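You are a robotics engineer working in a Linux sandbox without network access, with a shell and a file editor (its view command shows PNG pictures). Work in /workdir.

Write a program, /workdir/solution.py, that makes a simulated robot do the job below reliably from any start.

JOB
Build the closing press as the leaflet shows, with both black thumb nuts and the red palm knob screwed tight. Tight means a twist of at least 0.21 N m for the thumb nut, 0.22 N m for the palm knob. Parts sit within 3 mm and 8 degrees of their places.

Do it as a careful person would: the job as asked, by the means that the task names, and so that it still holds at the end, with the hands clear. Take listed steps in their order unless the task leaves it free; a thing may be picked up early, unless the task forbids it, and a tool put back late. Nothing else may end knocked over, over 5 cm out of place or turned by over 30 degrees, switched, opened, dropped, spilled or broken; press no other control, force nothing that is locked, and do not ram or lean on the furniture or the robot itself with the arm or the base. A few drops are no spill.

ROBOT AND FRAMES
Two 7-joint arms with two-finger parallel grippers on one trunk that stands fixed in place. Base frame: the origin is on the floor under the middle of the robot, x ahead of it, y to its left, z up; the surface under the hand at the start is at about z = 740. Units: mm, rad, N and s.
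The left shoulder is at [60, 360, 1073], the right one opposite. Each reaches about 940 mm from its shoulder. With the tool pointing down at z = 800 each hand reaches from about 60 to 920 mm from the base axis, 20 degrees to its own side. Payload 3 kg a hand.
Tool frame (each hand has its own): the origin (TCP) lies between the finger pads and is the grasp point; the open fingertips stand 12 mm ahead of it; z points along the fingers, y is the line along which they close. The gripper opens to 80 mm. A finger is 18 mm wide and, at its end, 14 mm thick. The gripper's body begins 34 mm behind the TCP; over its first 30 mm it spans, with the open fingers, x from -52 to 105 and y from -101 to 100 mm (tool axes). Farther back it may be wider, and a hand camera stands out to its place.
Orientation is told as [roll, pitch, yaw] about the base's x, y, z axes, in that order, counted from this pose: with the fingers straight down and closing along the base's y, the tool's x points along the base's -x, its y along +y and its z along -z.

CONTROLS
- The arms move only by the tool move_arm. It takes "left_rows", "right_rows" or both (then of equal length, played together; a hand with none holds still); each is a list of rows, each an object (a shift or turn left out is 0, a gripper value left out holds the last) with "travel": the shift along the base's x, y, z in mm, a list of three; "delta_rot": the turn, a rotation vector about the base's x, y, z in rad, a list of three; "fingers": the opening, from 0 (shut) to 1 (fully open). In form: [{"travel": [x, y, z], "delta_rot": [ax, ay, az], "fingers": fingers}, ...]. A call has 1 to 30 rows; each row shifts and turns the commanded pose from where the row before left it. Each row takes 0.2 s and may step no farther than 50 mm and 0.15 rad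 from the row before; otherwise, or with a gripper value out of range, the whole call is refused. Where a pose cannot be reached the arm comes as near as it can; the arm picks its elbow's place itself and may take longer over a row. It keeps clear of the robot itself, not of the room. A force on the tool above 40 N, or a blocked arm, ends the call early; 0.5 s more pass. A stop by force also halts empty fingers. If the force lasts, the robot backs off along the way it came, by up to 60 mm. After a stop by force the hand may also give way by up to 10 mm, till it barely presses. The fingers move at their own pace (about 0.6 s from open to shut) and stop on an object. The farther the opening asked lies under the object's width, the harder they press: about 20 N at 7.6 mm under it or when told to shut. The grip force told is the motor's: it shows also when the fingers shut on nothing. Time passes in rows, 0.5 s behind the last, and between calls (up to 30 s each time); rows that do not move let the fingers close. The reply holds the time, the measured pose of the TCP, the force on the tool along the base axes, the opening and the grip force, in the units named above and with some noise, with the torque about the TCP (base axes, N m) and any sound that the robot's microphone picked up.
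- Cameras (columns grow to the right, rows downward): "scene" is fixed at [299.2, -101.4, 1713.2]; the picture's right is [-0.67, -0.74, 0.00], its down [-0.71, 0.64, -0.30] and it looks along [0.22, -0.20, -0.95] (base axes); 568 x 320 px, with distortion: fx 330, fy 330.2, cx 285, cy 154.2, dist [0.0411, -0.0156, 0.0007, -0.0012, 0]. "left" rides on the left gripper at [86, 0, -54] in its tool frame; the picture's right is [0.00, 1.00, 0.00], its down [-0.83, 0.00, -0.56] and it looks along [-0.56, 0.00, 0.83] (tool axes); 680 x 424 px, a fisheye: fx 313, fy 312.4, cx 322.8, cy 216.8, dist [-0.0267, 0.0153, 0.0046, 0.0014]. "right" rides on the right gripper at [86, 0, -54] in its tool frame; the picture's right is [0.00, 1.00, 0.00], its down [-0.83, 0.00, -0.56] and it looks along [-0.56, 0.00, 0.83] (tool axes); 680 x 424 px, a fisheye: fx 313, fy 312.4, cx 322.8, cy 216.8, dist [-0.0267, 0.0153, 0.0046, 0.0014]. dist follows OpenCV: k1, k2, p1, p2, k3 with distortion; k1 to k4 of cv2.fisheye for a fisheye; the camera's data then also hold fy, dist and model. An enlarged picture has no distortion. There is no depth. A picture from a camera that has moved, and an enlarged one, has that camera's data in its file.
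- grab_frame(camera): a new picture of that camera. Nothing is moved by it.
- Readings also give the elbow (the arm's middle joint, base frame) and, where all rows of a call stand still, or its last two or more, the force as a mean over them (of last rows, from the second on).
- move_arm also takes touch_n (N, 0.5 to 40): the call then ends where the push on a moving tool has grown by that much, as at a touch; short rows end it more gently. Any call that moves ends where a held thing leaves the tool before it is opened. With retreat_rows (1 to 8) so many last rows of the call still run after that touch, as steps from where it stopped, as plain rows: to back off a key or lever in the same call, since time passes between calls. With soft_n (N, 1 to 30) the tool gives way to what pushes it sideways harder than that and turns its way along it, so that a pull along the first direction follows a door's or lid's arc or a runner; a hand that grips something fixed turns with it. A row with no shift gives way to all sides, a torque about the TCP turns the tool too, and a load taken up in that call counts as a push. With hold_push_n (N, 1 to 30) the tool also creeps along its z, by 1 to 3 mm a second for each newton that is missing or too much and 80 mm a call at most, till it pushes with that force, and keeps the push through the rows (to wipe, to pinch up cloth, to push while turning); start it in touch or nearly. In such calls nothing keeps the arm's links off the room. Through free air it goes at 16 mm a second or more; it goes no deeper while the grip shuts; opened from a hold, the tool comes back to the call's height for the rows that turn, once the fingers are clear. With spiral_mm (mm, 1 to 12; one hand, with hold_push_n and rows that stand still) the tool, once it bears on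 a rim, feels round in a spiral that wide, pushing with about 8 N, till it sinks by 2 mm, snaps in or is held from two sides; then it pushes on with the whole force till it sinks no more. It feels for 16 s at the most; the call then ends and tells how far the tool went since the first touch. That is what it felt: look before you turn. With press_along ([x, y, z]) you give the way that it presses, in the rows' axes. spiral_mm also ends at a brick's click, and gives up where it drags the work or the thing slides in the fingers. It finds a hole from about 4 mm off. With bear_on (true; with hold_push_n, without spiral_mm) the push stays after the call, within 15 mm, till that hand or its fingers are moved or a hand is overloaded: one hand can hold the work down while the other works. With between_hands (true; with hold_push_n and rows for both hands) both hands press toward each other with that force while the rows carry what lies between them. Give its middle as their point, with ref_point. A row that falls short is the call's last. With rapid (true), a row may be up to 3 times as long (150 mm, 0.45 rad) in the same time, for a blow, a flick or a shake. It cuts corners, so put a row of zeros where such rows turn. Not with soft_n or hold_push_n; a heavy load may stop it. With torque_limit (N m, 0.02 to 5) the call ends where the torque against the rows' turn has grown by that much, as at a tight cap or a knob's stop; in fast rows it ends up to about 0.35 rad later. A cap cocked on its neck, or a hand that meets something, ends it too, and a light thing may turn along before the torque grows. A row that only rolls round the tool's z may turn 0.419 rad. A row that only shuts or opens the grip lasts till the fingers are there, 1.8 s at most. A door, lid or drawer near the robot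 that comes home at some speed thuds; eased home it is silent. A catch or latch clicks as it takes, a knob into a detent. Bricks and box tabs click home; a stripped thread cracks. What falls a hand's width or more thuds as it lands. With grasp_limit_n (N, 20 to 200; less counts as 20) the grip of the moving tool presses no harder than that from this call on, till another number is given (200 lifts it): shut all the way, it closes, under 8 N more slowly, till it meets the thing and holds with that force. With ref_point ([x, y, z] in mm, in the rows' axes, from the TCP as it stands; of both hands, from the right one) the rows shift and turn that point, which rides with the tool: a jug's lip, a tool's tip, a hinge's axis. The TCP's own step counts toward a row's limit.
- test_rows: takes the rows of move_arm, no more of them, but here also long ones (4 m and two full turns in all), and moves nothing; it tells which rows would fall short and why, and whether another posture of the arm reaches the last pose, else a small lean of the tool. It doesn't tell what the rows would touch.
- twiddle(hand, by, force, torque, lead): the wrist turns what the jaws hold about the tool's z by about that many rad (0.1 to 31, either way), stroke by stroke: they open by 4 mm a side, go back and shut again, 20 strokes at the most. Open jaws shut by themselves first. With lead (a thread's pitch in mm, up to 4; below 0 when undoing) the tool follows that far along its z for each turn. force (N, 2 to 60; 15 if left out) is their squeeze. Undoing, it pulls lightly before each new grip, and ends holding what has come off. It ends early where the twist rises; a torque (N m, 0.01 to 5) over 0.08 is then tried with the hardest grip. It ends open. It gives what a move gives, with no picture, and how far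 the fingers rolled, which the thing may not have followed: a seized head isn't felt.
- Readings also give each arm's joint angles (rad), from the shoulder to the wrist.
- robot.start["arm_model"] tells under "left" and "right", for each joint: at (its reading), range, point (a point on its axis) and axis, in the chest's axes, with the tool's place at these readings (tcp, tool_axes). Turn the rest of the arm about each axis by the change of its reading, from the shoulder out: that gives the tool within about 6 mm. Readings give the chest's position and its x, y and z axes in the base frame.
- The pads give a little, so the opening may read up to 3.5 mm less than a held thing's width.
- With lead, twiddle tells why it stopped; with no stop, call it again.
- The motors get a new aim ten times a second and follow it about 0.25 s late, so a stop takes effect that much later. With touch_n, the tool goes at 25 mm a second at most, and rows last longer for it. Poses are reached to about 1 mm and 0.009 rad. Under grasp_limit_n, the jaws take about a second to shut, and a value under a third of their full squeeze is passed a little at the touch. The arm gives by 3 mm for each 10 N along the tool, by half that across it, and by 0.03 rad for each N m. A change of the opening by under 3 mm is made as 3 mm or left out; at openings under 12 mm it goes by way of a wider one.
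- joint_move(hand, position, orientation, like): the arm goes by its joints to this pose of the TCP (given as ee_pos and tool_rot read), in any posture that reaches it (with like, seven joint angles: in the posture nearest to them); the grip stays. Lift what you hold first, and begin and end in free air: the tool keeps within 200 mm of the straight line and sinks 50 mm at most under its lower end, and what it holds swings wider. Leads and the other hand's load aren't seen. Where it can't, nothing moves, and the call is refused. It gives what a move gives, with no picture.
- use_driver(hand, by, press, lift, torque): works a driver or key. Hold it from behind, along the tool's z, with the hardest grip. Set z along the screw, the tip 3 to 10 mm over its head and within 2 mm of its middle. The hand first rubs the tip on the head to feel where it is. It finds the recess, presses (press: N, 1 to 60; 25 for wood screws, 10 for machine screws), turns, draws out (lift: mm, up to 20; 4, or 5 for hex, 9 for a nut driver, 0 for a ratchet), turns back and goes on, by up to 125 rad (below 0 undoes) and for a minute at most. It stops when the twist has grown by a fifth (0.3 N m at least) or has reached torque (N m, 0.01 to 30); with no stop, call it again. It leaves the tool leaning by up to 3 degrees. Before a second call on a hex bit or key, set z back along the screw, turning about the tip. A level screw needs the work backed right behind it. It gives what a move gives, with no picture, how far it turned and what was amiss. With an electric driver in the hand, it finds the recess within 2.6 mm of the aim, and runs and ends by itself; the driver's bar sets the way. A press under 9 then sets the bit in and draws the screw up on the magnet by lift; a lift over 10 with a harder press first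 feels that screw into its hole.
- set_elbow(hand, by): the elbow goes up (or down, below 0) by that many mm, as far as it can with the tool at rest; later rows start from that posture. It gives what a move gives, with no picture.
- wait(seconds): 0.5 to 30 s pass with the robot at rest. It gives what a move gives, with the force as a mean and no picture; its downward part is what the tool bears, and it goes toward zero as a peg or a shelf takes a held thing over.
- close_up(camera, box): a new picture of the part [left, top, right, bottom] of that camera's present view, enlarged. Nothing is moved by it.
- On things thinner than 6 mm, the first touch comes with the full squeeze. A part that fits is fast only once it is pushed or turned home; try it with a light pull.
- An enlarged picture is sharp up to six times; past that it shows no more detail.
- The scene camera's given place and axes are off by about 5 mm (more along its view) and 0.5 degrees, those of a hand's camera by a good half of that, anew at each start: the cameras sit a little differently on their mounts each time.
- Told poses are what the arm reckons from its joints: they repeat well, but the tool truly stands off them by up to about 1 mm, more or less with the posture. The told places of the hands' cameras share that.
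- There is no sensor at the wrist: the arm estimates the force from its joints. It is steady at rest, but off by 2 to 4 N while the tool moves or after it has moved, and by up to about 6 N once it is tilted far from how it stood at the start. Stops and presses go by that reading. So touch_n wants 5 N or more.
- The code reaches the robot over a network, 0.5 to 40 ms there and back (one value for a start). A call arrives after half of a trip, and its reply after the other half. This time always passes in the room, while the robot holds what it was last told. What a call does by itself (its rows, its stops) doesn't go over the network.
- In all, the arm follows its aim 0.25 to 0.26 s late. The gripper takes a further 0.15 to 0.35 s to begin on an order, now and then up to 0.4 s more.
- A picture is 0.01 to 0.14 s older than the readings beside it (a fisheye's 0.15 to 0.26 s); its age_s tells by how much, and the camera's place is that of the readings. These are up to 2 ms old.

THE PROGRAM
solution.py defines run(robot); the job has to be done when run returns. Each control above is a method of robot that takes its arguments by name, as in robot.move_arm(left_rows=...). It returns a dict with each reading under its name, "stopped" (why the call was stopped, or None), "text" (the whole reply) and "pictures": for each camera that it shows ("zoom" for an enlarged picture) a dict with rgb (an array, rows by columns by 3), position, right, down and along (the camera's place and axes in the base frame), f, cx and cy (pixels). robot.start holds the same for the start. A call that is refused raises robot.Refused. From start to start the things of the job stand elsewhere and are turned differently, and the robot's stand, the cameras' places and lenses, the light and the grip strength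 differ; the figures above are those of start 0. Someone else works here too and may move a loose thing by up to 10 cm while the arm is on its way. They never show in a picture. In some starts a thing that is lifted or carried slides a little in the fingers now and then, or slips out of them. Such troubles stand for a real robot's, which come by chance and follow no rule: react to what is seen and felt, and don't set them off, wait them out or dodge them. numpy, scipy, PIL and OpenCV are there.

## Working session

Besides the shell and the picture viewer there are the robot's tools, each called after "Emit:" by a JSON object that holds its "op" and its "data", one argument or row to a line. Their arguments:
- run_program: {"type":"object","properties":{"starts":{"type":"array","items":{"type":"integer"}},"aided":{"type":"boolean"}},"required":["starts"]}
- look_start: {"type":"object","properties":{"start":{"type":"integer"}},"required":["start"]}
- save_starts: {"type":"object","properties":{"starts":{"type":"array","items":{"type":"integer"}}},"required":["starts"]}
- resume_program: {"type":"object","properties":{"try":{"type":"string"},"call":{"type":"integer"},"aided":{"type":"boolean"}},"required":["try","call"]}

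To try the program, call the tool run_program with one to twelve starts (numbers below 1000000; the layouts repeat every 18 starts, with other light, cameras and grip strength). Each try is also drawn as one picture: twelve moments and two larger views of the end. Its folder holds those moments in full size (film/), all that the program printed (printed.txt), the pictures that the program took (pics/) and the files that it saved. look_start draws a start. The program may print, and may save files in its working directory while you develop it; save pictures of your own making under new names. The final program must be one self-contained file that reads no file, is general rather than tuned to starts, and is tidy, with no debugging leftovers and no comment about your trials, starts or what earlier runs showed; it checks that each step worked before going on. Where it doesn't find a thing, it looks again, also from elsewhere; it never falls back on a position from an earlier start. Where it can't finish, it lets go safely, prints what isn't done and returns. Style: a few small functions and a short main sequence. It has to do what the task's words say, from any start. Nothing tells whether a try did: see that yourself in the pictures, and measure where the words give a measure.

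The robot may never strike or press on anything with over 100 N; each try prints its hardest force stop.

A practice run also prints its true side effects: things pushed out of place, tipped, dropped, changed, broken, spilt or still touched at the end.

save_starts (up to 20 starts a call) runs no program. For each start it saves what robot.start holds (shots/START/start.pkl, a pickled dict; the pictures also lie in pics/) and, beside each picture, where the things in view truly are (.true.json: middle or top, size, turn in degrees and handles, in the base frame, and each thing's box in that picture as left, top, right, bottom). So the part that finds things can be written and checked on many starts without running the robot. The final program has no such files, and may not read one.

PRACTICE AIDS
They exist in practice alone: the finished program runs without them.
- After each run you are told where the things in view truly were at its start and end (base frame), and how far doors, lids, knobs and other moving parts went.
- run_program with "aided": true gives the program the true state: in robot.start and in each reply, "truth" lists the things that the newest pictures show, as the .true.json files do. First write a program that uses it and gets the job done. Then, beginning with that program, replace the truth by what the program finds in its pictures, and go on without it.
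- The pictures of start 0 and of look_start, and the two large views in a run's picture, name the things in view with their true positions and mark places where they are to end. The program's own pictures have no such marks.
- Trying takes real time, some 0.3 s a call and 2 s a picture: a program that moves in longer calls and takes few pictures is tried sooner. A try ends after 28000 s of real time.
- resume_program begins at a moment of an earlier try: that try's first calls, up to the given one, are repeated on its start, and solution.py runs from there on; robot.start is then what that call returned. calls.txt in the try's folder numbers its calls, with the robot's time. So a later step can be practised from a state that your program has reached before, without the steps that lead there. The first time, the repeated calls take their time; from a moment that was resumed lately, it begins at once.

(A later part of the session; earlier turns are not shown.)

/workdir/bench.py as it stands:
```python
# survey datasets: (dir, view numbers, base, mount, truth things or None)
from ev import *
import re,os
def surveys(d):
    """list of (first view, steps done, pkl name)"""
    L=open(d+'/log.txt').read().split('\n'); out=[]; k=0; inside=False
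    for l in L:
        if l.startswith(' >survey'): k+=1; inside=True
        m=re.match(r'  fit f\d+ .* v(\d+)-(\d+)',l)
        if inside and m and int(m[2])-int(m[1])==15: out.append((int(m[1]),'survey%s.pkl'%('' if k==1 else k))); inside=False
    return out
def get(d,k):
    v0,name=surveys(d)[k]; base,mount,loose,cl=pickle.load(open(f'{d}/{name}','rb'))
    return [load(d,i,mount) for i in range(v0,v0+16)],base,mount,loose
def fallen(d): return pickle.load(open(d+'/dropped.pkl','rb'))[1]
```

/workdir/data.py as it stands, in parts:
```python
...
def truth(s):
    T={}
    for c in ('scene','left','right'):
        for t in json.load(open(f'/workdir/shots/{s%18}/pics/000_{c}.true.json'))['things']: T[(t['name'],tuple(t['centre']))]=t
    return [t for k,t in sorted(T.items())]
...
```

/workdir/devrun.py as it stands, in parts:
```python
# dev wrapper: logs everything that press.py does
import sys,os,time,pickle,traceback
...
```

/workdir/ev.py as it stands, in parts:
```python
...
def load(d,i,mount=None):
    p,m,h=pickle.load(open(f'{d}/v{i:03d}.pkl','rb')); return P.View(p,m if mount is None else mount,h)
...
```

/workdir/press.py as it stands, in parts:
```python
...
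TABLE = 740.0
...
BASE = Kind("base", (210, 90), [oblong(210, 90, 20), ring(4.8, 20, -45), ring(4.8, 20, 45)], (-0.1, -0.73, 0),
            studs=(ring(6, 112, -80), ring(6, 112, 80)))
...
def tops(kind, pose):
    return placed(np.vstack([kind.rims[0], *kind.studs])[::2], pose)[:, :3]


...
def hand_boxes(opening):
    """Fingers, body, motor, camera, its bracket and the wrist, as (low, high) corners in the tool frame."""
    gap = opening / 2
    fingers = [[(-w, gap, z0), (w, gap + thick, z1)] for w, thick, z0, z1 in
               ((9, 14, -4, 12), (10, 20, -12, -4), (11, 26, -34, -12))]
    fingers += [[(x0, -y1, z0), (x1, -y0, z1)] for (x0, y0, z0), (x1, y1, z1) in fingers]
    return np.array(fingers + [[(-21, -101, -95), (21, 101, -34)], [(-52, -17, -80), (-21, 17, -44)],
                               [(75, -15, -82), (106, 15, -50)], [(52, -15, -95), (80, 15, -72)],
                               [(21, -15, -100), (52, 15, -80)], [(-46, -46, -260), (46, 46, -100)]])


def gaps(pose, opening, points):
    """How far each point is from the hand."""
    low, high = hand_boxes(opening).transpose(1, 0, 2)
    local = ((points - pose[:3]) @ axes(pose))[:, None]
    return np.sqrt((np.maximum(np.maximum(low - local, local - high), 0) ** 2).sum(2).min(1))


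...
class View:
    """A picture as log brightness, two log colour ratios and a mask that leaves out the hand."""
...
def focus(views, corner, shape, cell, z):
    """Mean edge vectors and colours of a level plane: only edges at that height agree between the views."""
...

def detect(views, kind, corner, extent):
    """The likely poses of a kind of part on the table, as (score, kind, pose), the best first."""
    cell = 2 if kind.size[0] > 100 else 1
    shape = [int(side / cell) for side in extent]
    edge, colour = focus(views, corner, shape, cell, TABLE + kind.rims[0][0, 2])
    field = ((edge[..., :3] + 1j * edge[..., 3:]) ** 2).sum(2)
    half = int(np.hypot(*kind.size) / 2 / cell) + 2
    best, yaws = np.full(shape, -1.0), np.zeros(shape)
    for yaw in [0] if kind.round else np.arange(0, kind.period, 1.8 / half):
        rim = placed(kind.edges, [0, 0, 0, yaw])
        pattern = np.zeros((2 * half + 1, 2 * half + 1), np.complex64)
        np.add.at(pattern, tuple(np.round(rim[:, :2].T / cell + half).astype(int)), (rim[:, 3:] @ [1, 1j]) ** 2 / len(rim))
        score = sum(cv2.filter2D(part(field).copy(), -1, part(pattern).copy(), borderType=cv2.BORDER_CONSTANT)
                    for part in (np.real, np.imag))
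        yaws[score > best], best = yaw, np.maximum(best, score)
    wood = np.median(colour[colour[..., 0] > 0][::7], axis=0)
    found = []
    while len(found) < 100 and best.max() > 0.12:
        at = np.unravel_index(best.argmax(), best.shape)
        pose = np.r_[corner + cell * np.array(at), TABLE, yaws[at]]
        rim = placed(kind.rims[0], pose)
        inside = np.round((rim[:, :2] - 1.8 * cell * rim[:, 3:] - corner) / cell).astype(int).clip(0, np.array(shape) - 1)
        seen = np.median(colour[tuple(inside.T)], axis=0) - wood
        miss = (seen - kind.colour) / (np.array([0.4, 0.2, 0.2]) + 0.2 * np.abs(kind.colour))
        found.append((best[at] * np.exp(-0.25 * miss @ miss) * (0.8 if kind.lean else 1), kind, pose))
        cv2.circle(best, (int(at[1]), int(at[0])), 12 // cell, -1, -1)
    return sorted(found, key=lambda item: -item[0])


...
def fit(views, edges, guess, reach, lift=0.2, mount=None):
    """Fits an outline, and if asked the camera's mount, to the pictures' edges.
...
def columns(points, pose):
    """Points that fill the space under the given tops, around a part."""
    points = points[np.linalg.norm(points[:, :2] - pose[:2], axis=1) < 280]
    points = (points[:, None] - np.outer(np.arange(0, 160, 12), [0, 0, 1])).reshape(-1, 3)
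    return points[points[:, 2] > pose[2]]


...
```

```bash
cd /workdir && cat > sl.py <<'E'
import sys,re
d,a,b=sys.argv[1],int(sys.argv[2]),int(sys.argv[3])
on=False
for l in open(d+'/log.txt'):
    m=re.search(r'#(\d+)',l)
    if m: on=a<=int(m[1])<=b
    if on and not l.startswith('  fit'):
        l=re.sub(r'\{"right joints.*','',l.rstrip()); l=re.sub(r' T\[.*?\]','',l); l=re.sub(r'\s+',' ',l)
        print(l[:230])
E
python sl.py runs/021_start3 60 84; echo; python sl.py runs/021_start3 122 150; echo; python sl.py runs/021_start8 58 76
```

```text
 #61 t110 move_8 -> [ 386.7 -383.1 935.6] rot[-0.01 0. 0.73] F[ 0. 1. -1.] op80.0 gf0 el[ -4. -359. 1393.] 
 #63 t112 move_10 -> [ 387. -383.2 935.3] rot[-0. 0. 1.73] F[ 0. 0. -0.] op80.0 gf0 el[ -5. -388. 1392.] 
SNAP upright [27, 28, 29] [386.53975889936737, -382.95915751041065, 739.9192686511798, 0.1708296061381182]
 >plan t112 #64 (((upturned thumb nut [ 386.54 -382.96 739.92 0.17])) fallen thumb nut [ 395. -365. 740. 1.51])
 <plan None cpu 0.0
 >plan t112 #64 (((upturned thumb nut [ 386.54 -382.96 739.92 0.17])) fallen thumb nut [ 425. -440. 740. 3.08])
 <plan None cpu 0.0
 >plan t112 #64 (((upturned thumb nut [ 386.54 -382.96 739.92 0.17])) fallen thumb nut [ 350. -395. 740. 1.51])
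 <plan ((upturned thumb nut [ 386.54 -382.96 739.92 0.17]) Grip(29,3.0,-2.0,0.00) [ 388.3 -383.9 755.76 2.65 -0.55] [ 350.3 -390.01 758.15 1.51 0.8 ]) cpu 0.0
 >take t112 #65 ((upturned thumb nut [ 386.54 -382.96 739.92 0.17]) Grip(29,3.0,-2.0,0.00) [ 388.3 -383.9 755.76 2.65 -0.55])
 #66 t115 move_11 -> [ 389.3 -383.8 935.2] rot[-0.01 -0.55 2.65] F[-1. 1. -3.] op38.5 gf0 el[ 99. -394. 1396.] 
 #67 t116 move_3 -> [ 389.2 -383.8 935.3] rot[-0.01 -0.55 2.65] F[-1. 1. -3.] op38.5 gf0 el[ 98. -394. 1396.] 
 #68 t123 move_30{'touch_n': 10} -> [ 388.4 -383.9 815.8] rot[-0.01 -0.55 2.65] F[ 1. 1. -1.] op38.5 gf0 el[ 206. -341. 1365.] 
 #69 t127 move_17{'touch_n': 10} -> [ 388.7 -384. 755.3] rot[-0.01 -0.55 2.65] F[ 0. -0. -1.] op38.5 gf0 el[ 260. -319. 1328.] 
 #70 t128 move_1{'grasp_limit_n': 60} -> [ 388.8 -384. 755.3] rot[-0.01 -0.55 2.65] F[-0. -0. -1.] op29.0 gf28 el[ 260. -319. 1328.] 
 held h000 upturned thumb nut 29.0
 #72 t130 move_10 -> [ 388. -384.1 934.4] rot[-0.01 -0.55 2.65] F[ 1. 1. -3.] op29.0 gf29 el[ 99. -392. 1396.] 
 held h001 upturned thumb nut 29.0
 <take Grip(29,2.5,-2.5,0.00) cpu 0.1
 >set_down t130 #73 ([ 350.3 -390.01 758.15 1.51 0.8 ])
 #74 t132 move_3 -> [ 388. -384. 934.3] rot[-0.01 -0.55 2.65] F[ 1. 1. -3.] op29.0 gf29 el[ 99. -392. 1396.] 
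 #75 t137 move_23 -> [ 350.4 -389.9 777.7] rot[-0. 0.8 1.51] F[2. 0. 1.] op29.0 gf29 el[ 222. -346. 1356.] 
 #76 t139 move_16{'touch_n': 7} -> [ 350.6 -389.8 759.7] rot[-0. 0.8 1.51] F[ 3. -1. 1.] op29.0 gf29 el[ 243. -346. 1343.] stopped in row 11 (right hand): the force on the tool changed by as much as was asked; the commanded pose n
 #77 t140 move_1{'grasp_limit_n': 60} -> [ 350.5 -389.8 759.7] rot[-0. 0.8 1.51] F[ 4. -1. 1.] op40.0 gf0 el[ 243. -346. 1343.] 
 #78 t142 move_6 -> [ 350.6 -389.3 789.5] rot[-0. 0.8 1.51] F[ 3. -0. -1.] op40.0 gf0 el[ 209. -345. 1363.] 
 #79 t144 move_8 -> [ 350.3 -389.1 935. ] rot[-0. 0.8 1.5] F[ 2. -0. 0.] op40.0 gf0 el[ 20. -342. 1397.] 
 #80 t145 move_3 -> [ 350.3 -389. 934.9] rot[-0. 0.8 1.5] F[ 3. -0. 0.] op40.0 gf0 el[ 20. -342. 1397.] 
 #81 t149 move_16 -> [ 402.7 -417.3 1015.2] rot[-0.01 0. 0. ] F[-1. 0. -1.] op40.0 gf0 el[ -37. -348. 1385.] 
 #82 t150 joint0{'position': [402.5, -417.4, 1014.7], 'orientation': [0, 0, 0], 'like': [-0.208, -0.56, 0.042, 2.77, 0.028, 0.934, -0.188]} -> [ 402.6 -417.1 1015.3] rot[ 0. -0. 0.] F[-1. 0. -1.] op40.0 gf0 el[ -36. -339. 1384.]
 >identify t150 #82 (fallen thumb nut [ 350. -395. 740. 1.51])
 #83 t153 move_13 -> [ 365.4 -331.9 1004.8] rot[0. 0.3 1.33] F[ 2. -2. -1.] op40.0 gf0 el[ -53. -368. 1379.] 
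 <identify (fallen thumb nut [ 355.59 -392.79 740. 4.62]) cpu 0.2
TURNED upturned thumb nut spot [ 350. -395. 740. 1.51] seen ('fallen thumb nut', array([ 355.59, -392.79, 740. , 4.62]))

 #122 t194 move_7 -> [500. 66.6 984.1] rot[0.01 0.3 1.15] F[ 2. -0. -0.] op40.0 gf0 el[ 235. -234. 1318.] 
 #124 t196 move_5 -> [606.6 116.8 985.1] rot[0.01 0.3 1.15] F[ 1. -2. -1.] op40.0 gf0 el[ 295. -164. 1187.] 
 >identify t196 #125 (locating pin [534.75 -4.06 740. 0. ])
 #126 t228 move_10 -> [ 501.9 52.6 1005.2] rot[0. 0.3 2.1] F[ 2. -1. -0.] op40.0 gf0 el[ 201. -260. 1350.] 
 <identify (locating pin [534.1 -4.09 740. -0.02]) cpu 0.2
 >identify t228 #127 (return spring [ 297.75 -313.06 740. 0. ])
 #128 t232 move_17 -> [ 362.4 -299.6 1005. ] rot[0. 0.3 0.19] F[ 1. 1. -2.] op40.0 gf0 el[ -16. -344. 1390.] 
 <identify (return spring [ 298.19 -313.6 740. -0.21]) cpu 0.2
 >identify t232 #129 (thumb nut [ 356.75 -391.06 740. 0. ])
 #130 t235 move_11 -> [ 371.6 -326.8 1005.2] rot[0.01 0.3 1.35] F[2. 2. 0.] op40.0 gf0 el[ -44. -370. 1382.] 
 <identify (fallen thumb nut [ 355.47 -392.88 740. 4.62]) cpu 0.2
 loose ((ram plate [ 641.11 -337.86 739.98 1.51]) (punch [ 412.08 -311.52 739.99 -0.16]) (lock nest [603.43 -95.58 740.01 2.62]) (punch [ 407.3 -228.3 740.02 -0.17]) (keeper bar [ 418.92 -517.83 739.95 0.74]) (die block [ 357.81 -
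 missing ()
 >plan t235 #131 (((fallen thumb nut [ 355.59 -392.79 740. 1.51])) thumb nut [ 395. -410. 740. 1.51])
 <plan ((fallen thumb nut [ 355.59 -392.79 740. 1.51]) Grip(29,7.0,-7.0,0.00) [ 355.16 -399.77 759.84 1.51 -0.55] [ 398.3 -406.24 756.45 0.85 0.8 ]) cpu 0.1
 >take t235 #132 ((fallen thumb nut [ 355.59 -392.79 740. 1.51]) Grip(29,7.0,-7.0,0.00) [ 355.16 -399.77 759.84 1.51 -0.55])
 #133 t238 move_9 -> [ 355.2 -399.8 935.5] rot[ 0. -0.55 1.51] F[-1. 2. -1.] op40.0 gf0 el[ -42. -458. 1367.] 
 #134 t239 move_3 -> [ 355.2 -399.7 935.6] rot[ 0. -0.55 1.51] F[-1. 2. -1.] op40.0 gf0 el[ -42. -458. 1367.] 
 #135 t246 move_30{'touch_n': 10} -> [ 355.3 -398.9 815.2] rot[ 0. -0.55 1.51] F[-2. 2. -1.] op40.0 gf0 el[ 124. -455. 1379.] 
 #136 t249 move_16{'touch_n': 10} -> [ 354.8 -399.2 759.3] rot[ 0. -0.55 1.51] F[-1. 3. 1.] op40.0 gf0 el[ 161. -536. 1329.] 
 #137 t250 move_1{'grasp_limit_n': 60} -> [ 354.8 -399.1 759.3] rot[ 0. -0.55 1.51] F[-1. 3. 0.] op27.0 gf29 el[ 161. -536. 1329.] 
 held h002 fallen thumb nut 27.0
 #139 t253 move_10 -> [ 355.2 -399.9 934.7] rot[ 0. -0.55 1.51] F[-2. 1. -2.] op27.0 gf29 el[ -39. -452. 1370.] 
 held h003 fallen thumb nut 27.0
 <take Grip(29,6.5,-6.3,0.00) cpu 0.1
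 >set_down t253 #140 ([ 398.3 -406.24 756.45 0.85 0.8 ])
 #141 t254 move_3 -> [ 355.3 -399.8 934.6] rot[ 0. -0.55 1.51] F[-2. 1. -2.] op27.0 gf29 el[ -39. -452. 1370.] 
 #142 t259 move_21 -> [ 399. -404.1 799.8] rot[-0.01 0.79 0.84] F[ 4. -0. -4.] op27.0 gf29 el[ 243. -359. 1344.] stopped in row 20 (right hand): the force on the tool passed its limit at 40 N (the readings are from after the stop)
 FAILED set_down the arm was stopped: stopped in row 20 (right hand): the force on the tool passed its limit at 40 N (the readings are from after the stop); the commanded pose is now the measured one
HARNESS the arm was stopped: stopped in row 20 (right hand): the force on the tool passed its limit at 40 N (the readings are from after the stop); the commanded pose is now the measured one
 >put_back t259 #142 ()
 >set_down t259 #142 ([ 355.16 -399.77 759.84 1.51 -0.55])
 #143 t261 move_8 -> [ 398. -404.2 934.9] rot[0.01 0.8 0.86] F[ 2. 1. -2.] op27.0 gf29 el[ 135. -349. 1391.] 
 #144 t266 move_21 -> [ 355.7 -400. 780. ] rot[ 0.01 -0.55 1.51] F[-1. 1. -1.] op27.0 gf29 el[ 221. -296. 1350.] 
 #145 t269 move_17{'touch_n': 7} -> [ 355.6 -399.4 758.6] rot[ 0.01 -0.55 1.5 ] F[-1. 2. -0.] op27.0 gf29 el[ 247. -282. 1330.] stopped in row 13 (right hand): the force on the tool changed by as much as was asked; the commanded p
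 #146 t270 move_1{'grasp_limit_n': 60} -> [ 355.6 -399.3 758.6] rot[ 0.01 -0.55 1.5 ] F[-1. 1. 0.] op38.0 gf0 el[ 247. -282. 1330.] 
 #147 t271 move_6 -> [ 355.5 -399.7 788.4] rot[ 0.01 -0.55 1.51] F[-1. 2. -2.] op38.0 gf0 el[ 209. -307. 1359.] 
 #148 t274 move_8 -> [ 355.1 -399.7 934.7] rot[ 0.01 -0.55 1.51] F[-1. 3. -1.] op38.0 gf0 el[ -37. -450. 1372.] 
 >plan t274 #148 (((thumb nut [ 344.52 -470.64 739.96 0.13])) thumb nut [ 644.1 -285.95 751.98 1.51])
 <plan ((thumb nut [ 344.52 -470.64 739.96 0.13]) Grip(29,3.0,0.0,0.00) [ 344.52 -470.64 754.96 2.8 0. ] [ 644.1 -285.95 766.98 0.4 0. ]) cpu 1.4
 >take t274 #149 ((thumb nut [ 344.52 -470.64 739.96 0.13]) Grip(29,3.0,0.0,0.00) [ 344.52 -470.64 754.96 2.8 0. ])
 #150 t278 move_13 -> [ 344.2 -470.9 935. ] rot[0. 0. 2.8] F[ 0. 0. -1.] op38.0 gf0 el[ -67. -441. 1363.] 

 #59 t110 move_8 -> [ 498.4 -583.3 935.1] rot[-0. 0. 0.33] F[-1. 0. -0.] op80.1 gf0 el[ 149. -396. 1385.] 
 #61 t112 move_10 -> [ 498.2 -583. 935.2] rot[ 0. -0. 1.33] F[-1. 1. -1.] op80.1 gf0 el[ 148. -397. 1385.] 
SNAP upright [26, 27, 28] [498.64236522923795, -582.9685570877725, 740.0722564644418, -0.1320962286615834]
 >plan t112 #62 (((upturned thumb nut [ 498.64 -582.97 740.07 -0.13])) fallen thumb nut [ 500. -395. 740. 1.69])
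 <plan None cpu 0.0
 >plan t112 #62 (((upturned thumb nut [ 498.64 -582.97 740.07 -0.13])) fallen thumb nut [ 665. -530. 740. 1.69])
 <plan None cpu 0.0
 >plan t112 #62 (((upturned thumb nut [ 498.64 -582.97 740.07 -0.13])) fallen thumb nut [ 620. -530. 740. 1.69])
 <plan None cpu 0.0
 >plan t112 #62 (((upturned thumb nut [ 498.64 -582.97 740.07 -0.13])) fallen thumb nut [ 545. -365. 740. 3.26])
 <plan None cpu 0.0
 >plan t112 #62 (((upturned thumb nut [ 498.64 -582.97 740.07 -0.13])) fallen thumb nut [ 575. -560. 740. 4.83])
 <plan None cpu 0.0
 >plan t112 #62 (((upturned thumb nut [ 498.64 -582.97 740.07 -0.13])) fallen thumb nut [ 515. -440. 740. 1.69])
 <plan ((upturned thumb nut [ 498.64 -582.97 740.07 -0.13]) Grip(29,3.0,-2.0,0.00) [ 499.56 -584.74 755.92 2.05 -0.55] [ 514.41 -435.03 758.15 1.69 0.8 ]) cpu 0.0
 >take t112 #63 ((upturned thumb nut [ 498.64 -582.97 740.07 -0.13]) Grip(29,3.0,-2.0,0.00) [ 499.56 -584.74 755.92 2.05 -0.55])
 #64 t115 move_9 -> [ 499.8 -584.8 935.2] rot[-0.01 -0.55 2.05] F[-2. -0. -1.] op38.1 gf0 el[ 226. -417. 1349.] 
 #65 t116 move_3 -> [ 499.8 -584.9 935.2] rot[-0.01 -0.55 2.05] F[-2. -1. -1.] op38.1 gf0 el[ 225. -417. 1349.] 
 #66 t123 move_30{'touch_n': 10} -> [ 500.1 -584.9 815.1] rot[-0.01 -0.55 2.05] F[-4. -2. -0.] op38.1 gf0 el[ 285. -427. 1299.] 
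 #67 t127 move_17{'touch_n': 10} -> [ 500.1 -584.8 755.5] rot[-0. -0.55 2.05] F[-3. -1. -0.] op38.1 gf0 el[ 311. -437. 1267.] 
 #68 t128 move_1{'grasp_limit_n': 60} -> [ 500.1 -584.7 755.5] rot[-0. -0.55 2.05] F[-3. -1. -0.] op0.0 gf24 el[ 311. -437. 1267.] 
 held h000 upturned thumb nut 0.0
 FAILED take the upturned thumb nut is not in the fingers
HARNESS the upturned thumb nut is not in the fingers
 >put_back t128 #69 ()
 #70 t129 move_1{'grasp_limit_n': 60} -> [ 500.1 -584.8 755.5] rot[-0. -0.55 2.05] F[-3. -1. -0.] op9.9 gf0 el[ 311. -437. 1267.] 
 >plan t129 #70 (((thumb nut [ 749.43 -509.35 739.97 0.17])) thumb nut [ 745.81 -309.9 752.03 1.54])
 <plan ((thumb nut [ 749.43 -509.35 739.97 0.17]) Grip(29,3.0,0.0,0.00) [ 749.43 -509.35 754.97 0.85 0. ] [ 745.81 -309.9 767.03 0.85 0. ]) cpu 1.9
 >take t129 #71 ((thumb nut [ 749.43 -509.35 739.97 0.17]) Grip(29,3.0,0.0,0.00) [ 749.43 -509.35 754.97 0.85 0. ])
 #72 t134 move_13 -> [ 749.6 -508.8 934.5] rot[0. 0.01 0.85] F[-2. 1. -2.] op38.1 gf0 el[ 324. -331. 1263.] 
 #74 t136 move_6 -> [ 749.3 -509.6 785.3] rot[0. 0. 0.85] F[-2. 0. 0.] op38.1 gf0 el[ 363. -332. 1192.] 
 meas f018 thumb nut v29-30 [ 749.59 -507.57 739.98 0.25] d [0.16 1.77 0.01 4.26] q [0.88 0.82]
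 #76 t137 move_3 -> [ 749.7 -507.3 785.7] rot[0. 0. 0.85] F[-2. -0. -0.] op38.1 gf0 el[ 363. -331. 1192.] 
```

```bash
cd /workdir && ls runs/021_start3 | grep -v -E '^(v|f|h)[0-9]+' ; ls runs/021_start3/film; python - <<'E'
import pickle,numpy as np
np.set_printoptions(precision=1,suppress=True)
b,m,l,c=pickle.load(open('runs/021_start3/survey2.pkl','rb'))
print(b); [print(n,p) for n,p in l]
import press as P
hand=np.array([398.3,-406.24,756.45,0.85,0.8])
for z in (756,776,790):
    hand[2]=z
    print(z,[(n,round(P.gaps(hand,38,P.columns(P.tops([k for k in [P.BASE]+[s[0] for s in P.STEPS]+P.FALLEN if k.name==n][0],p),np.r_[hand[:2],740])).min(initial=99),1)) for n,p in l+[('base',b)]], P.gaps(hand,38,P.columns(c,np.r_[hand[:2],740])).min())
E
cat runs/021_start3/calls.txt | sed -n 138,146p | cut -c1-200
```

```text
calls.txt
film
film.png
log.txt
pics
printed.txt
solution.py
survey.pkl
survey2.pkl
survey3.pkl
00_0s.png
01_18s.png
02_42s.png
03_53s.png
04_100s.png
05_123s.png
06_149s.png
07_177s.png
08_246s.png
09_273s.png
10_323s.png
11_386s.png
[ 524.8 -303.1  740.     1.5]
ram plate [ 641.1 -337.9  740.     1.5]
punch [ 412.1 -311.5  740.    -0.2]
lock nest [603.4 -95.6 740.    2.6]
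punch [ 407.3 -228.3  740.    -0.2]
keeper bar [ 418.9 -517.8  740.     0.7]
die block [ 357.8 -242.8  740.     1.5]
thumb nut [ 344.5 -470.6  740.     0.1]
lock nest [314.5 -60.6 740.    1.9]
palm knob [ 590.9 -505.9  740.    -0. ]
stop collar [ 533.  -130.1  740.    -0. ]
stop collar [ 635.4 -203.7  739.9    0. ]
return spring [ 480.  -471.8  740.     0. ]
locating pin [ 467.1 -117.3  739.9    0.3]
locating pin [534.1  -4.1 740.   -0. ]
return spring [ 298.2 -313.6  740.    -0.2]
fallen thumb nut [ 355.5 -392.9  740.     4.6]
756 [('ram plate', np.float64(99.0)), ('punch', np.float64(10.0)), ('lock nest', np.float64(99.0)), ('punch', np.float64(55.7)), ('keeper bar', np.float64(55.5)), ('die block', np.float64(13.0)), ('thumb nut', np.float64(56.4)), ('lock nest', np.float64(99.0)), ('palm knob', np.float64(87.7)), ('stop collar', np.float64(99.0)), ('stop collar', np.float64(99.0)), ('return spring', np.float64(10.7)), ('locating pin', np.float64(99.0)), ('locating pin', np.float64(99.0)), ('return spring', np.float64(30.0)), ('fallen thumb nut', np.float64(0.0)), ('base', np.float64(9.6))] 5.14695859058957
776 [('ram plate', np.float64(99.0)), ('punch', np.float64(24.3)), ('lock nest', np.float64(99.0)), ('punch', np.float64(66.5)), ('keeper bar', np.float64(60.4)), ('die block', np.float64(30.3)), ('thumb nut', np.float64(59.2)), ('lock nest', np.float64(99.0)), ('palm knob', np.float64(89.6)), ('stop collar', np.float64(99.0)), ('stop collar', np.float64(99.0)), ('return spring', np.float64(24.5)), ('locating pin', np.float64(99.0)), ('locating pin', np.float64(99.0)), ('return spring', np.float64(38.9)), ('fallen thumb nut', np.float64(6.8)), ('base', np.float64(9.1))] 24.72717515386239
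790 [('ram plate', np.float64(99.0)), ('punch', np.float64(29.3)), ('lock nest', np.float64(99.0)), ('punch', np.float64(76.2)), ('keeper bar', np.float64(66.8)), ('die block', np.float64(43.8)), ('thumb nut', np.float64(64.9)), ('lock nest', np.float64(99.0)), ('palm knob', np.float64(92.9)), ('stop collar', np.float64(99.0)), ('stop collar', np.float64(99.0)), ('return spring', np.float64(34.2)), ('locating pin', np.float64(99.0)), ('locating pin', np.float64(99.0)), ('return spring', np.float64(46.4)), ('fallen thumb nut', np.float64(14.9)), ('base', np.float64(9.1))] 35.153317449408576
138 250.4 s close_up
139 253.1 s move_arm
140 253.2 s close_up
141 254.3 s move_arm
142 258.7 s move_arm
143 260.8 s move_arm
144 265.5 s move_arm
145 268.7 s move_arm
146 269.6 s move_arm
```

```bash
cd /workdir && cat simplan.py; cat data.py; ls runs | tr '\n' ' ' | cut -c1-3000
```

```text
# offline check of the planner on all layouts (true part poses, clutter from surveys); FALL=n topples n parts
from ev import *
import time,os
class A:
    def reaches(s,*p): return True
    def unwind(s): pass
CL={}
for d in sorted(glob.glob('runs/01[2-4]*/survey.pkl')+glob.glob('runs/01[56]*/survey.pkl')): CL[int(d.split('start')[1].split('/')[0])%18]=pickle.load(open(d,'rb'))
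FALL=int(os.environ.get('FALL',0))
for s in map(int,sys.argv[1:]):
    rng=np.random.default_rng(s); s0=s; s%=18
    j=P.Job.__new__(P.Job); j.arm=A(); j.done=[]; j.attempt=0; T=truth(s)
    ps=lambda t:np.array([*t['centre'][:2],740,np.radians(t['yaw'])])
    j.base=ps([t for t in T if t['name']=='press base'][0]); j.loose=[(KINDS[t['name']],ps(t)) for t in T if t['name'] in KINDS]
    j.clutter=CL[s][3]
    j.loose+=[(P.KNOB,p) for n,p in CL[s][2] if n=='palm knob']
    j.bench=None; j.bumps=[]; j.note_clutter(j.clutter.copy())
    out=[]; t0=time.time()
    def take(part,grip,hand): j.loose=[o for o in j.loose if o is not part]; out.append('MOVE %s t%.2f str%.1f'%(part[0].name,hand[4],P.strain(hand))); return grip
    j.take=take; j.set_down=lambda h:out.append('to t%.2f str%.1f'%(h[4],P.strain(h))); j.identify=lambda k,p:(k,p)
    falls=set(rng.choice([1,2,3,4,5,6,7,8,12,13,15],FALL,replace=False))
    for i,(k,g,al) in enumerate(P.STEPS):
        goal=P.slot(j.base,k,al)+[0,0,k.let_go-k.seat,0]
        if i in falls and any(p[0] is k for p in j.loose):
            part=[p for p in j.loose if p[0] is k][0]; fk=P.postures(k)[1:]; fk=fk[rng.integers(len(fk))]
            j.loose=[o for o in j.loose if o is not part]
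            for _ in range(100):
                pose=part[1]+np.r_[rng.normal(0,30,2),0,rng.uniform(0,6.3)]
                pts=np.vstack([P.tops(*o) for o in j.parts()]+[j.clutter])
                if not P.covers(fk,pose,pts,3).any() and not P.covers(P.BASE,j.base,pose[None],0)[0]: break
            j.loose.append((fk,pose)); out.append('[FALL %s]'%fk.name)
        try:
            for _ in range(5):
                plan=j.plan([p for p in j.loose if p[0] is k],k,goal)
                if plan: break
                j.prepare(k)
            part,grip,a,b=plan
            r=[]
            for h,q in((a,part[1]),(b,goal)):
                c=j.space(q,part)[1]; r.append(P.gaps(h,grip.opening,c[c[:,2]>q[2]+grip.tips-1]).min(initial=99))
            st=max(P.strain(a),P.strain(b))
            if abs(a[4])>0.2 or r[0]<7 or r[1]<3.5 or st>0.6 or (grip is not k.grips[0] and k is not P.BLOCK): out.append('%s g%d t%.2f room %.0f/%.0f str %.1f/%.1f'%(k.name.split()[-1],k.grips.index(grip),a[4],*r,P.strain(a),P.strain(b)))
            j.loose=[o for o in j.loose if o is not part]
        except (P.Failed,TypeError) as e: out.append('FAIL %s %s'%(k.name,e))
        j.done.append((k,g,al))
    print(s0,'%.0fs'%(time.time()-t0),'; '.join(out),flush=True)
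import pickle,json,glob,numpy as np,cv2
np.set_printoptions(precision=2,suppress=True,linewidth=170)
S11=[2,7,9,12,13,16,21,22,23,32,33,26]
def truth(s):
    T={}
    for c in ('scene','left','right'):
        for t in json.load(open(f'/workdir/shots/{s%18}/pics/000_{c}.true.json'))['things']: T[(t['name'],tuple(t['centre']))]=t
    return [t for k,t in sorted(T.items())]
def pk(s,n,run='011'): return pickle.load(open(f'/workdir/runs/{run}_start{s}/{n}.pkl','rb'))
def gam(im,g=0.7): return (255*(np.clip(im,0,255)/255.)**g).astype(np.uint8)
002_start1 003_start1 004_start1 005_start6 006_start0 007_start0 007_start16 007_start18 007_start3 008_start18 009_start18 010_start18 011_start12 011_start13 011_start16 011_start2 011_start21 011_start22 011_start23 011_start26 011_start32 011_start33 011_start7 011_start9 012_start38 012_start41 012_start43 012_start44 012_start45 012_start46 012_start48 012_start49 013_start55 013_start57 013_start59 013_start61 014_start54 014_start56 014_start58 014_start60 014_start62 014_start64 014_start65 014_start66 014_start67 014_start68 015_start100 015_start101 015_start102 015_start103 015_start104 015_start105 015_start106 015_start107 015_start108 015_start109 016_start110 016_start111 016_start112 016_start113 016_start114 016_start115 016_start116 016_start117 017_start109 017_start121 017_start122 017_start123 017_start124 017_start125 017_start126 017_start127 017_start54 017_start58 017_start60 018_start109 018_start122 018_start123 018_start126 018_start128 018_start130 018_start132 018_start136 018_start138 018_start60 019_start140 019_start141 019_start142 019_start143 019_start144 019_start145 019_start146 019_start147 019_start148 019_start149 020_start150 020_start151 020_start152 020_start153 020_start154 020_start155 020_start156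 020_start157 020_start158 020_start159 020_start160 020_start161 021_start0 021_start15 021_start3 021_start8 021_start9 
```

```bash
cd /workdir && export OMP_NUM_THREADS=1 OPENBLAS_NUM_THREADS=1; cp press.py press_a.py; sed 's/import press as P/import press_a as P/' ev.py > ev_a.py; sed 's/from ev import/from ev_a import/' simplan.py > simplan_a.py
python - <<'E'
s=open('press.py').read()
s=s.replace("""[[(-21, -101, -95), (21, 101, -34)], [(-52, -17, -80), (-21, 17, -44)],
""","""[[(-21, -101, -95), (21, 101, -34)], [(-28, -90, -104), (28, 90, -70)],
                               [(-52, -17, -80), (-21, 17, -44)],
""")
open('press.py','w').write(s)
E
(time python simplan_a.py $(seq 0 17) > sa.txt) 2>&1 | grep real & python simplan.py $(seq 0 17) > sb.txt; wait; cat sa.txt; echo; diff <(cut -d' ' -f1,3- sa.txt) <(cut -d' ' -f1,3- sb.txt) | grep '^>'
```

```text
real	4m28.877s
0 14s nest g0 t0.45 room 16/10 str 0.0/0.0; MOVE lock nest t0.00 str0.0; to t0.00 str0.0
1 14s 
2 21s MOVE die block t0.30 str1.1; to t0.30 str0.0; MOVE die block t0.00 str0.2; to t0.00 str0.0; nest g0 t0.00 room 16/7 str 0.0/0.7; spring g0 t0.45 room 12/5 str 0.0/0.0; spring g0 t0.60 room 21/6 str 0.1/0.0; plate g1 t0.00 room 36/40 str 0.0/0.0; knob g0 t0.45 room 60/99 str 0.5/0.0
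3 15s spring g0 t0.45 room 37/5 str 0.0/0.0; plate g3 t0.00 room 22/48 str 0.0/0.0
4 14s MOVE lock nest t0.00 str0.0; to t0.00 str0.0
5 16s plate g3 t0.00 room 26/48 str 0.0/0.0
6 17s plate g3 t0.00 room 34/48 str 0.0/0.0; nut g0 t-0.30 room 9/13 str 0.0/0.0
7 13s nest g0 t0.00 room 29/7 str 1.1/0.0; plate g3 t0.00 room 23/48 str 0.0/0.0; bar g1 t0.00 room 27/15 str 0.0/0.0
8 14s MOVE lock nest t0.00 str0.0; to t0.00 str0.0; plate g1 t0.00 room 37/40 str 0.0/0.0
9 14s plate g3 t0.00 room 42/48 str 0.0/0.0; bar g1 t0.00 room 42/15 str 0.0/0.0
10 17s block g1 t0.45 room 12/4 str 0.0/0.0; pin g0 t0.30 room 15/7 str 0.0/0.0; nest g0 t0.45 room 71/10 str 0.6/0.0; MOVE lock nest t-0.30 str0.5; to t-0.30 str0.0; plate g3 t0.00 room 21/48 str 0.0/0.0; punch g0 t0.45 room 51/7 str 0.0/0.0
11 17s pin g0 t0.30 room 71/8 str 0.0/0.0; nest g0 t0.45 room 11/10 str 0.0/0.0; plate g1 t0.00 room 48/40 str 0.0/0.0; punch g0 t0.30 room 15/7 str 0.0/0.0; bar g1 t0.00 room 32/15 str 0.0/0.0
12 16s block g1 t0.45 room 82/4 str 0.0/0.0; spring g0 t-0.30 room 59/4 str 0.8/0.0; bar g1 t0.00 room 41/15 str 0.0/0.0
13 13s nest g0 t0.45 room 10/10 str 0.3/0.0; plate g3 t0.00 room 14/48 str 0.0/0.0; nut g0 t-0.30 room 71/13 str 0.1/0.0
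14 14s nest g0 t0.30 room 22/10 str 0.0/0.0; plate g3 t0.00 room 24/48 str 0.0/0.0
15 13s nest g0 t0.30 room 7/10 str 0.0/0.0; plate g3 t0.00 room 21/48 str 0.0/0.0
16 15s MOVE lock nest t-0.30 str0.9; to t-0.30 str0.0; plate g4 t0.00 room 20/55 str 0.0/0.0
17 12s nest g0 t0.45 room 15/10 str 0.0/0.0; spring g0 t0.30 room 22/4 str 0.0/0.0

> 0 nest g0 t0.45 room 16/10 str 0.0/0.0; MOVE lock nest t0.00 str0.0; to t0.00 str0.0; nut g0 t-0.30 room 15/13 str 0.0/0.1
> 2 MOVE die block t0.30 str1.1; to t0.30 str0.0; MOVE die block t-0.30 str0.1; to t-0.30 str0.0; nest g0 t0.00 room 16/7 str 0.0/0.7; spring g0 t0.45 room 10/5 str 0.0/0.0; spring g0 t0.60 room 21/6 str 0.1/0.0; plate g1 t0.00 room 36/40 str 0.0/0.0; knob g0 t0.45 room 60/99 str 0.5/0.0
> 4 MOVE lock nest t0.00 str0.0; to t0.00 str0.0; nest g0 t0.30 room 19/10 str 0.0/0.0
> 11 pin g0 t0.45 room 63/7 str 0.0/0.0; nest g0 t0.45 room 11/10 str 0.0/0.0; plate g1 t0.00 room 48/40 str 0.0/0.0; punch g0 t0.30 room 15/7 str 0.0/0.0; bar g1 t0.00 room 32/15 str 0.0/0.0
> 13 nest g0 t0.45 room 10/10 str 0.3/0.0; plate g3 t0.00 room 12/48 str 0.0/0.0; nut g0 t-0.30 room 71/13 str 0.1/0.0
```

```bash
cd /workdir; cat offsurvey.py zp.py; ls runs/020_start152/pics | wc -l; ls runs/020_start152/pics | sed -n '400,410p'; cat runs/020_start152/printed.txt | head -30; cat runs/020_start159/printed.txt | head -30; f=$(ls runs/020_start152/pics/*right.json | tail -1); cat $f | cut -c1-900
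```

```text
# offline: run the new survey on stored sweeps (identify is stubbed and logged)
from bench import *
import time
def stepsdone(d,k):
    L=open(d+'/log.txt').read().split('\n'); n=-1; c=-1
    for l in L:
        if l.startswith('STEP'): n+=1
        if l.startswith(' >survey'):
            c+=1
            if c==k: return max(n,0)
for a in sys.argv[1:]:
    d='runs/'+a
    s=int(d.split('start')[1])
    for k in range(len(surveys(d)))[:3]:
        try: views,base,mount,loose=get(d,k)
        except Exception as e: print(d,k,e); continue
        j=P.Job.__new__(P.Job); j.base=base.copy(); j.bench=None; j.done=P.STEPS[:stepsdone(d,k)]; j.sweep=lambda:views
        asked=[]
        def identify(kind,pose):
            asked.append((kind.name,pose[:2].round().tolist()))
            T=[t for t in truth(s) if t['name']==kind.name and np.hypot(*(pose[:2]-t['centre'][:2]))<4]
            return (kind,pose) if T else None
        j.identify=identify; t=time.time(); j.survey()
        print(a,k,'done',len(j.done),'base d',(j.base-base)*[1,1,1,57.3],'loose',len(j.loose),'missing',[m.name for m in j.missing],'clutter',len(j.clutter),'%.0fs'%(time.time()-t))
        print('    asked',len(asked),asked[:12]); 
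        report(s,j.base,[(k_.name,p) for k_,p in j.loose])
import sys,glob,cv2,numpy as np
# zp.py run_dir from to [size] : zoom pictures with index in range
d=sys.argv[1]; a,b=map(int,sys.argv[2:4]); S=int(sys.argv[4]) if len(sys.argv)>4 else 260
F=[f for f in sorted(glob.glob(f'runs/{d}/pics/*_zoom.png'),key=lambda f:int(f.split('/')[-1].split('_')[0])) if a<=int(f.split('/')[-1].split('_')[0])<=b]
ims=[]
for f in F:
    im=cv2.resize(cv2.imread(f),(S,S),interpolation=cv2.INTER_AREA); cv2.putText(im,f.split('/')[-1][:-9],(3,15),0,0.5,(0,255,255),1); ims.append(im)
n=min(len(ims),1560//S)
while len(ims)%n: ims.append(0*ims[0])
cv2.imwrite(sys.argv[5] if len(sys.argv)>5 else 'pics/t.png',np.vstack([np.hstack(ims[i:i+n]) for i in range(0,len(ims),n)]))
print(len(F))
474
623_right.png
625_right.json
625_right.png
627_right.json
627_right.png
629_right.json
629_right.png
631_right.json
631_right.png
633_right.json
633_right.png
The thumb nut is tightened to 0.45 N m.
Looking again: the arm was stopped: stopped in row 4 (right hand): the held thing left the tool; the commanded pose is now the measured one.
Looking again: the thumb nut is no longer where it was.
Looking again: the fingers did not get round the thumb nut.
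Looking again: the fingers did not get round the thumb nut.
Looking again: the thumb nut cannot be reached.
Looking again: the fingers did not get round the thumb nut.
Looking again: the thumb nut is no longer where it was.
Looking again: the fingers did not get round the thumb nut.
Stopped: the thumb nut could not be built in. Not done: thumb nut, punch, punch, keeper bar, palm knob.
Looking again: the lock nest is not in the fingers.
The thumb nut is tightened to 0.45 N m.
Looking again: the thumb nut is not in the fingers.
Looking again: the thumb nut did not get snug.
Looking again: the thumb nut did not get snug.
Looking again: the thumb nut did not get snug.
Looking again: the thumb nut did not get snug.
Looking again: the thumb nut did not get snug.
Looking again: the thumb nut did not get snug.
Looking again: the thumb nut did not get snug.
Stopped: the thumb nut could not be built in. Not done: thumb nut, punch, punch, keeper bar, palm knob.
{"position": [613.5, 16.1, 1063.1], "right": [-0.9134, 0.4069, -0.002], "down": [0.3886, 0.8736, 0.293], "along": [0.121, 0.2668, -0.9562], "f": 313.0, "cx": 322.8, "cy": 216.8, "fy": 312.4, "dist": [-0.0267, 0.0153, 0.0046, 0.0014], "model": "fisheye", "age_s": 0.206}
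```

```bash
cd /workdir && export OMP_NUM_THREADS=1; python - <<'E'
s=open('press.py').read()
s=s.replace('''def detect(views, kind, corner, extent):
    """The likely poses of a kind of part on the table, as (score, kind, pose), the best first."""''','''def detect(views, kind, corner, extent, floor=TABLE):
    """The likely poses of a kind of part on a level, as (score, kind, pose), the best first."""''')
s=s.replace("focus(views, corner, shape, cell, TABLE + kind.rims[0][0, 2])","focus(views, corner, shape, cell, floor + kind.rims[0][0, 2])")
s=s.replace("pose = np.r_[corner + cell * np.array(at), TABLE, yaws[at]]","pose = np.r_[corner + cell * np.array(at), floor, yaws[at]]")
open('press.py','w').write(s)
E
cat > plain.py <<'E'
# views from a plain run's pics
from bench import *
from itertools import product
CAM=np.array([[0,1,0],[-0.827,0,-0.562],[-0.562,0,0.827]]).T
def names(d,cam): return sorted([f[:-4] for f in glob.glob(f'{d}/pics/*_{cam}.png')],key=lambda f:int(f.split('/')[-1].split('_')[0]))
def num(f): return int(f.split('/')[-1].split('_')[0])
def view(f,mount,opening=40):
    p={k:(np.array(v) if isinstance(v,list) else v) for k,v in json.load(open(f+'.json')).items()}; p['rgb']=cv2.imread(f+'.png')[...,::-1].copy()
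    tool=np.array([p[k] for k in('right','down','along')]).T@CAM.T; tcp=p['position']-tool@[86,0,-54]
    c=np.array(list(product((0,.5,1),repeat=3)))
    v=P.View(p,mount,[(lo-1.5+c*(hi-lo+3))@tool.T+tcp for lo,hi in P.hand_boxes(opening)[:6]]); v.n=num(f); return v
def calib(d):
    s=int(d.split('start')[1]); B=[t for t in truth(s) if t['name']=='press base'][0]
    V=[view(f,np.zeros(6),80) for f in names(d,'zoom')[:6]]
    v,q=P.fit(V,P.BASE.edges,np.array([*B['centre'][:2],740,np.radians(B['yaw'])]),8,mount=np.zeros(6)); return v[:4],v[4:],q
def sweeps(d):
    F=[f for f in names(d,'right') if num(f)>0][3:]; return [F[i:i+16] for i in range(0,len(F),16)]
E
cat > tperch.py <<'E'
from plain import *
def test(tag,views,kind,at):
    out=[]
    for fl in (0,5,11,16,20):
        f=[x for x in P.detect(views,kind,np.array(at)-200.,(400,400),740.+fl) if np.linalg.norm(x[2][:2]-at)<25][:1]
        if f:
            p,q=P.fit(views,kind.edges,f[0][2],2.5,3); out.append('%d: s%.2f q%.2f d%s'%(fl,f[0][0],q,(p[:3]-[*at,740]).round(1)))
    print(tag,kind.name,' | '.join(out),flush=True)
for s,at in ((3,(645,-286)),(8,(746,-311)),(15,(686,-322)),(9,(471,-606))):
    d='runs/021_start%d'%s; views,base,mount,loose=get(d,-1)
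    test(s,views,P.NUT,at); test(s,views,P.UPTURNED_NUT,at)
    for n,p in loose:
        if n=='thumb nut': test('  table',views,P.NUT,p[:2]); test('  table',views,P.UPTURNED_NUT,p[:2])
for s in (152,159):
    d='runs/020_start%d'%s; base,mount,q=calib(d); S=sweeps(d); print(s,base,q,[(num(x[0]),len(x)) for x in S])
    pickle.dump((base,mount),open('cal%d.pkl'%s,'wb'))
    for k in (1,2,3):
        views=[view(f,mount) for f in S[k]]
        for fl in (0,11):
            for kind in (P.NUT,P.UPTURNED_NUT): print(k,fl,kind.name,[(round(a,2),c[:2].round().tolist()) for a,b,c in P.detect(views,kind,base[:2]-[300,390],(600,820),740.+fl)[:3]])
E
python tperch.py
```

```text
3 thumb nut 0: s0.39 q0.28 d[-0.4 -1.   2. ] | 5: s0.34 q0.28 d[-0.4 -1.   2.4] | 11: s0.29 q0.31 d[-0.7 -1.3 11.3] | 16: s0.17 q0.31 d[-0.8 -1.3 11.6]
3 upturned thumb nut 0: s0.16 q0.21 d[ 0.5 -0.6  5.3] | 5: s0.23 q0.21 d[-0.2 -1.1  6.5] | 11: s0.24 q0.23 d[-0.5 -1.1  7. ] | 16: s0.14 q0.24 d[-0.6 -1.4 16.2]
8 thumb nut 0: s0.38 q0.27 d[ 0.3 -1.2  3.3] | 5: s0.40 q0.27 d[ 0.2 -1.2  3.5] | 11: s0.33 q0.42 d[ 0.3 -1.3 11.8] | 16: s0.23 q0.40 d[ 0.2 -1.3 11.9]
8 upturned thumb nut 0: s0.19 q0.22 d[ 0.9 -1.3  6.9] | 5: s0.23 q0.21 d[ 0.5 -1.1  7.6] | 11: s0.30 q0.21 d[ 0.3 -1.   8.3] | 16: s0.17 q0.32 d[ 0.3 -1.3 16.8] | 20: s0.13 q0.31 d[ 0.2 -1.3 17. ]
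  table thumb nut 0: s0.54 q0.42 d[ 0.  -0.1  0.2] | 5: s0.36 q0.45 d[ 0.3 -0.2  0.7] | 11: s0.10 q0.44 d[ 0.3 -0.3  1. ]
  table upturned thumb nut 0: s0.30 q0.13 d[ 2.2 -1.8 -1.6] | 5: s0.28 q0.37 d[ 0.2 -0.2  5.7] | 11: s0.16 q0.35 d[ 0.3 -0.2  6. ] | 16: s0.10 q0.34 d[ 0.3 -0.3  6.2] | 20: s0.07 q0.33 d[ 0.3 -0.3  6.4]
15 thumb nut 0: s0.38 q0.36 d[-0.3 -0.4  2.9] | 5: s0.38 q0.36 d[-0.3 -0.4  3.1] | 11: s0.33 q0.46 d[-0.1 -0.6 10.6] | 16: s0.21 q0.46 d[-0.1 -0.5 10.8]
15 upturned thumb nut 0: s0.17 q0.24 d[ 0.  -0.5  6.7] | 5: s0.23 q0.26 d[-0.3 -0.3  7.6] | 11: s0.28 q0.26 d[-0.4 -0.3  8. ] | 16: s0.17 q0.34 d[-0.1 -0.5 15.6] | 20: s0.13 q0.34 d[-0.1 -0.5 15.8]
  table thumb nut 0: s0.51 q0.52 d[ 0.1  0.  -1. ] | 5: s0.34 q0.52 d[ 0.1  0.  -0.9] | 11: s0.13 q0.52 d[ 0.   0.  -0.8]
  table upturned thumb nut 0: s0.31 q0.37 d[0.1 0.1 3.9] | 5: s0.26 q0.38 d[0.1 0.1 4.1] | 11: s0.18 q0.37 d[0.1 0.1 4.4] | 16: s0.13 q0.31 d[0.1 0.  4.8]
9 thumb nut 0: s0.18 q0.47 d[-0.1 -1.1  9. ] | 5: s0.49 q0.50 d[-0.1 -1.1  9.2] | 11: s0.47 q0.50 d[-0.1 -1.2  9.4] | 16: s0.28 q0.47 d[-0.1 -1.3  9.6] | 20: s0.10 q0.46 d[-0.1 -1.3  9.8]
9 upturned thumb nut 0: s0.07 q0.10 d[-4.1 -2.3  2.2] | 5: s0.12 q0.10 d[-2.  -1.3  9.4] | 11: s0.29 q0.37 d[-0.1 -1.1 14.4] | 16: s0.24 q0.37 d[-0.1 -1.2 14.6] | 20: s0.18 q0.35 d[-0.1 -1.3 14.8]
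  table thumb nut 0: s0.35 q0.50 d[-0.1  0.  -0.5] | 5: s0.25 q0.51 d[-0.1  0.  -0.4] | 11: s0.12 q0.49 d[-0.   0.  -0.1] | 16: s0.08 q0.19 d[-0.6 -0.4 14.1] | 20: s0.06 q0.14 d[-3.   1.2 18.7]
  table upturned thumb nut 0: s0.19 q0.36 d[-0.1  0.1  4.4] | 5: s0.16 q0.37 d[-0.1  0.1  4.6] | 11: s0.12 q0.35 d[-0.  0.  5.] | 16: s0.08 q0.16 d[-0.1 -0.2  9.5] | 20: s0.06 q0.14 d[-0.2 -0.9 19.6]
152 [ 643.28 -343.14  739.99   -1.46] 0.6144751602212164 [(30, 16), (382, 16), (448, 16), (494, 16), (539, 16), (578, 16), (623, 16), (666, 16)]
1 0 thumb nut [(np.float64(0.28), [538.0, -517.0]), (np.float64(0.11), [882.0, -404.0]), (np.float64(0.11), [892.0, -485.0])]
1 0 upturned thumb nut [(np.float64(0.11), [509.0, 70.0]), (np.float64(0.09), [540.0, -516.0]), (np.float64(0.08), [623.0, 23.0])]
1 11 thumb nut [(np.float64(0.47), [539.0, -517.0]), (np.float64(0.13), [903.0, -490.0]), (np.float64(0.12), [880.0, -412.0])]
1 11 upturned thumb nut [(np.float64(0.31), [539.0, -518.0]), (np.float64(0.12), [899.0, -604.0]), (np.float64(0.1), [883.0, -485.0])]
2 0 thumb nut [(np.float64(0.29), [518.0, -387.0]), (np.float64(0.14), [881.0, -405.0]), (np.float64(0.11), [622.0, 23.0])]
2 0 upturned thumb nut [(np.float64(0.12), [510.0, 70.0]), (np.float64(0.11), [517.0, -387.0]), (np.float64(0.1), [623.0, 23.0])]
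2 11 thumb nut [(np.float64(0.47), [518.0, -387.0]), (np.float64(0.17), [916.0, -597.0]), (np.float64(0.15), [904.0, -480.0])]
2 11 upturned thumb nut [(np.float64(0.33), [520.0, -388.0]), (np.float64(0.11), [879.0, -409.0]), (np.float64(0.1), [886.0, -482.0])]
3 0 thumb nut [(np.float64(0.27), [518.0, -388.0]), (np.float64(0.14), [881.0, -406.0]), (np.float64(0.11), [891.0, -484.0])]
3 0 upturned thumb nut [(np.float64(0.12), [510.0, 70.0]), (np.float64(0.1), [517.0, -387.0]), (np.float64(0.09), [884.0, -405.0])]
3 11 thumb nut [(np.float64(0.49), [518.0, -388.0]), (np.float64(0.14), [918.0, -598.0]), (np.float64(0.14), [856.0, 15.0])]
3 11 upturned thumb nut [(np.float64(0.33), [519.0, -389.0]), (np.float64(0.11), [898.0, -604.0]), (np.float64(0.11), [861.0, 12.0])]
159 [ 595.64 -340.33  740.     -1.57] 0.5679965358250262 [(30, 16), (180, 16), (405, 16), (473, 16), (525, 16), (576, 16), (629, 16), (680, 16), (730, 16)]
1 0 thumb nut [(np.float64(0.5), [733.0, -563.0]), (np.float64(0.42), [587.0, -511.0]), (np.float64(0.13), [708.0, -455.0])]
1 0 upturned thumb nut [(np.float64(0.3), [731.0, -564.0]), (np.float64(0.27), [586.0, -511.0]), (np.float64(0.1), [461.0, 71.0])]
1 11 thumb nut [(np.float64(0.15), [470.0, -223.0]), (np.float64(0.14), [727.0, -560.0]), (np.float64(0.12), [588.0, -510.0])]
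1 11 upturned thumb nut [(np.float64(0.18), [727.0, -562.0]), (np.float64(0.15), [585.0, -510.0]), (np.float64(0.11), [851.0, -529.0])]
2 0 thumb nut [(np.float64(0.38), [582.0, -505.0]), (np.float64(0.12), [857.0, -326.0]), (np.float64(0.11), [575.0, 29.0])]
2 0 upturned thumb nut [(np.float64(0.25), [580.0, -507.0]), (np.float64(0.11), [576.0, 30.0]), (np.float64(0.08), [461.0, 72.0])]
2 11 thumb nut [(np.float64(0.14), [851.0, -332.0]), (np.float64(0.13), [807.0, 17.0]), (np.float64(0.1), [811.0, 33.0])]
2 11 upturned thumb nut [(np.float64(0.13), [853.0, -331.0]), (np.float64(0.1), [582.0, -506.0]), (np.float64(0.1), [852.0, -405.0])]
3 0 thumb nut [(np.float64(0.13), [856.0, -328.0]), (np.float64(0.1), [858.0, -528.0]), (np.float64(0.1), [841.0, -151.0])]
3 0 upturned thumb nut [(np.float64(0.1), [461.0, 71.0]), (np.float64(0.09), [576.0, -27.0]), (np.float64(0.09), [575.0, 30.0])]
3 11 thumb nut [(np.float64(0.14), [853.0, -334.0]), (np.float64(0.13), [807.0, 16.0]), (np.float64(0.1), [575.0, -26.0])]
3 11 upturned thumb nut [(np.float64(0.13), [852.0, -331.0]), (np.float64(0.1), [812.0, 13.0]), (np.float64(0.1), [852.0, -408.0])]
```

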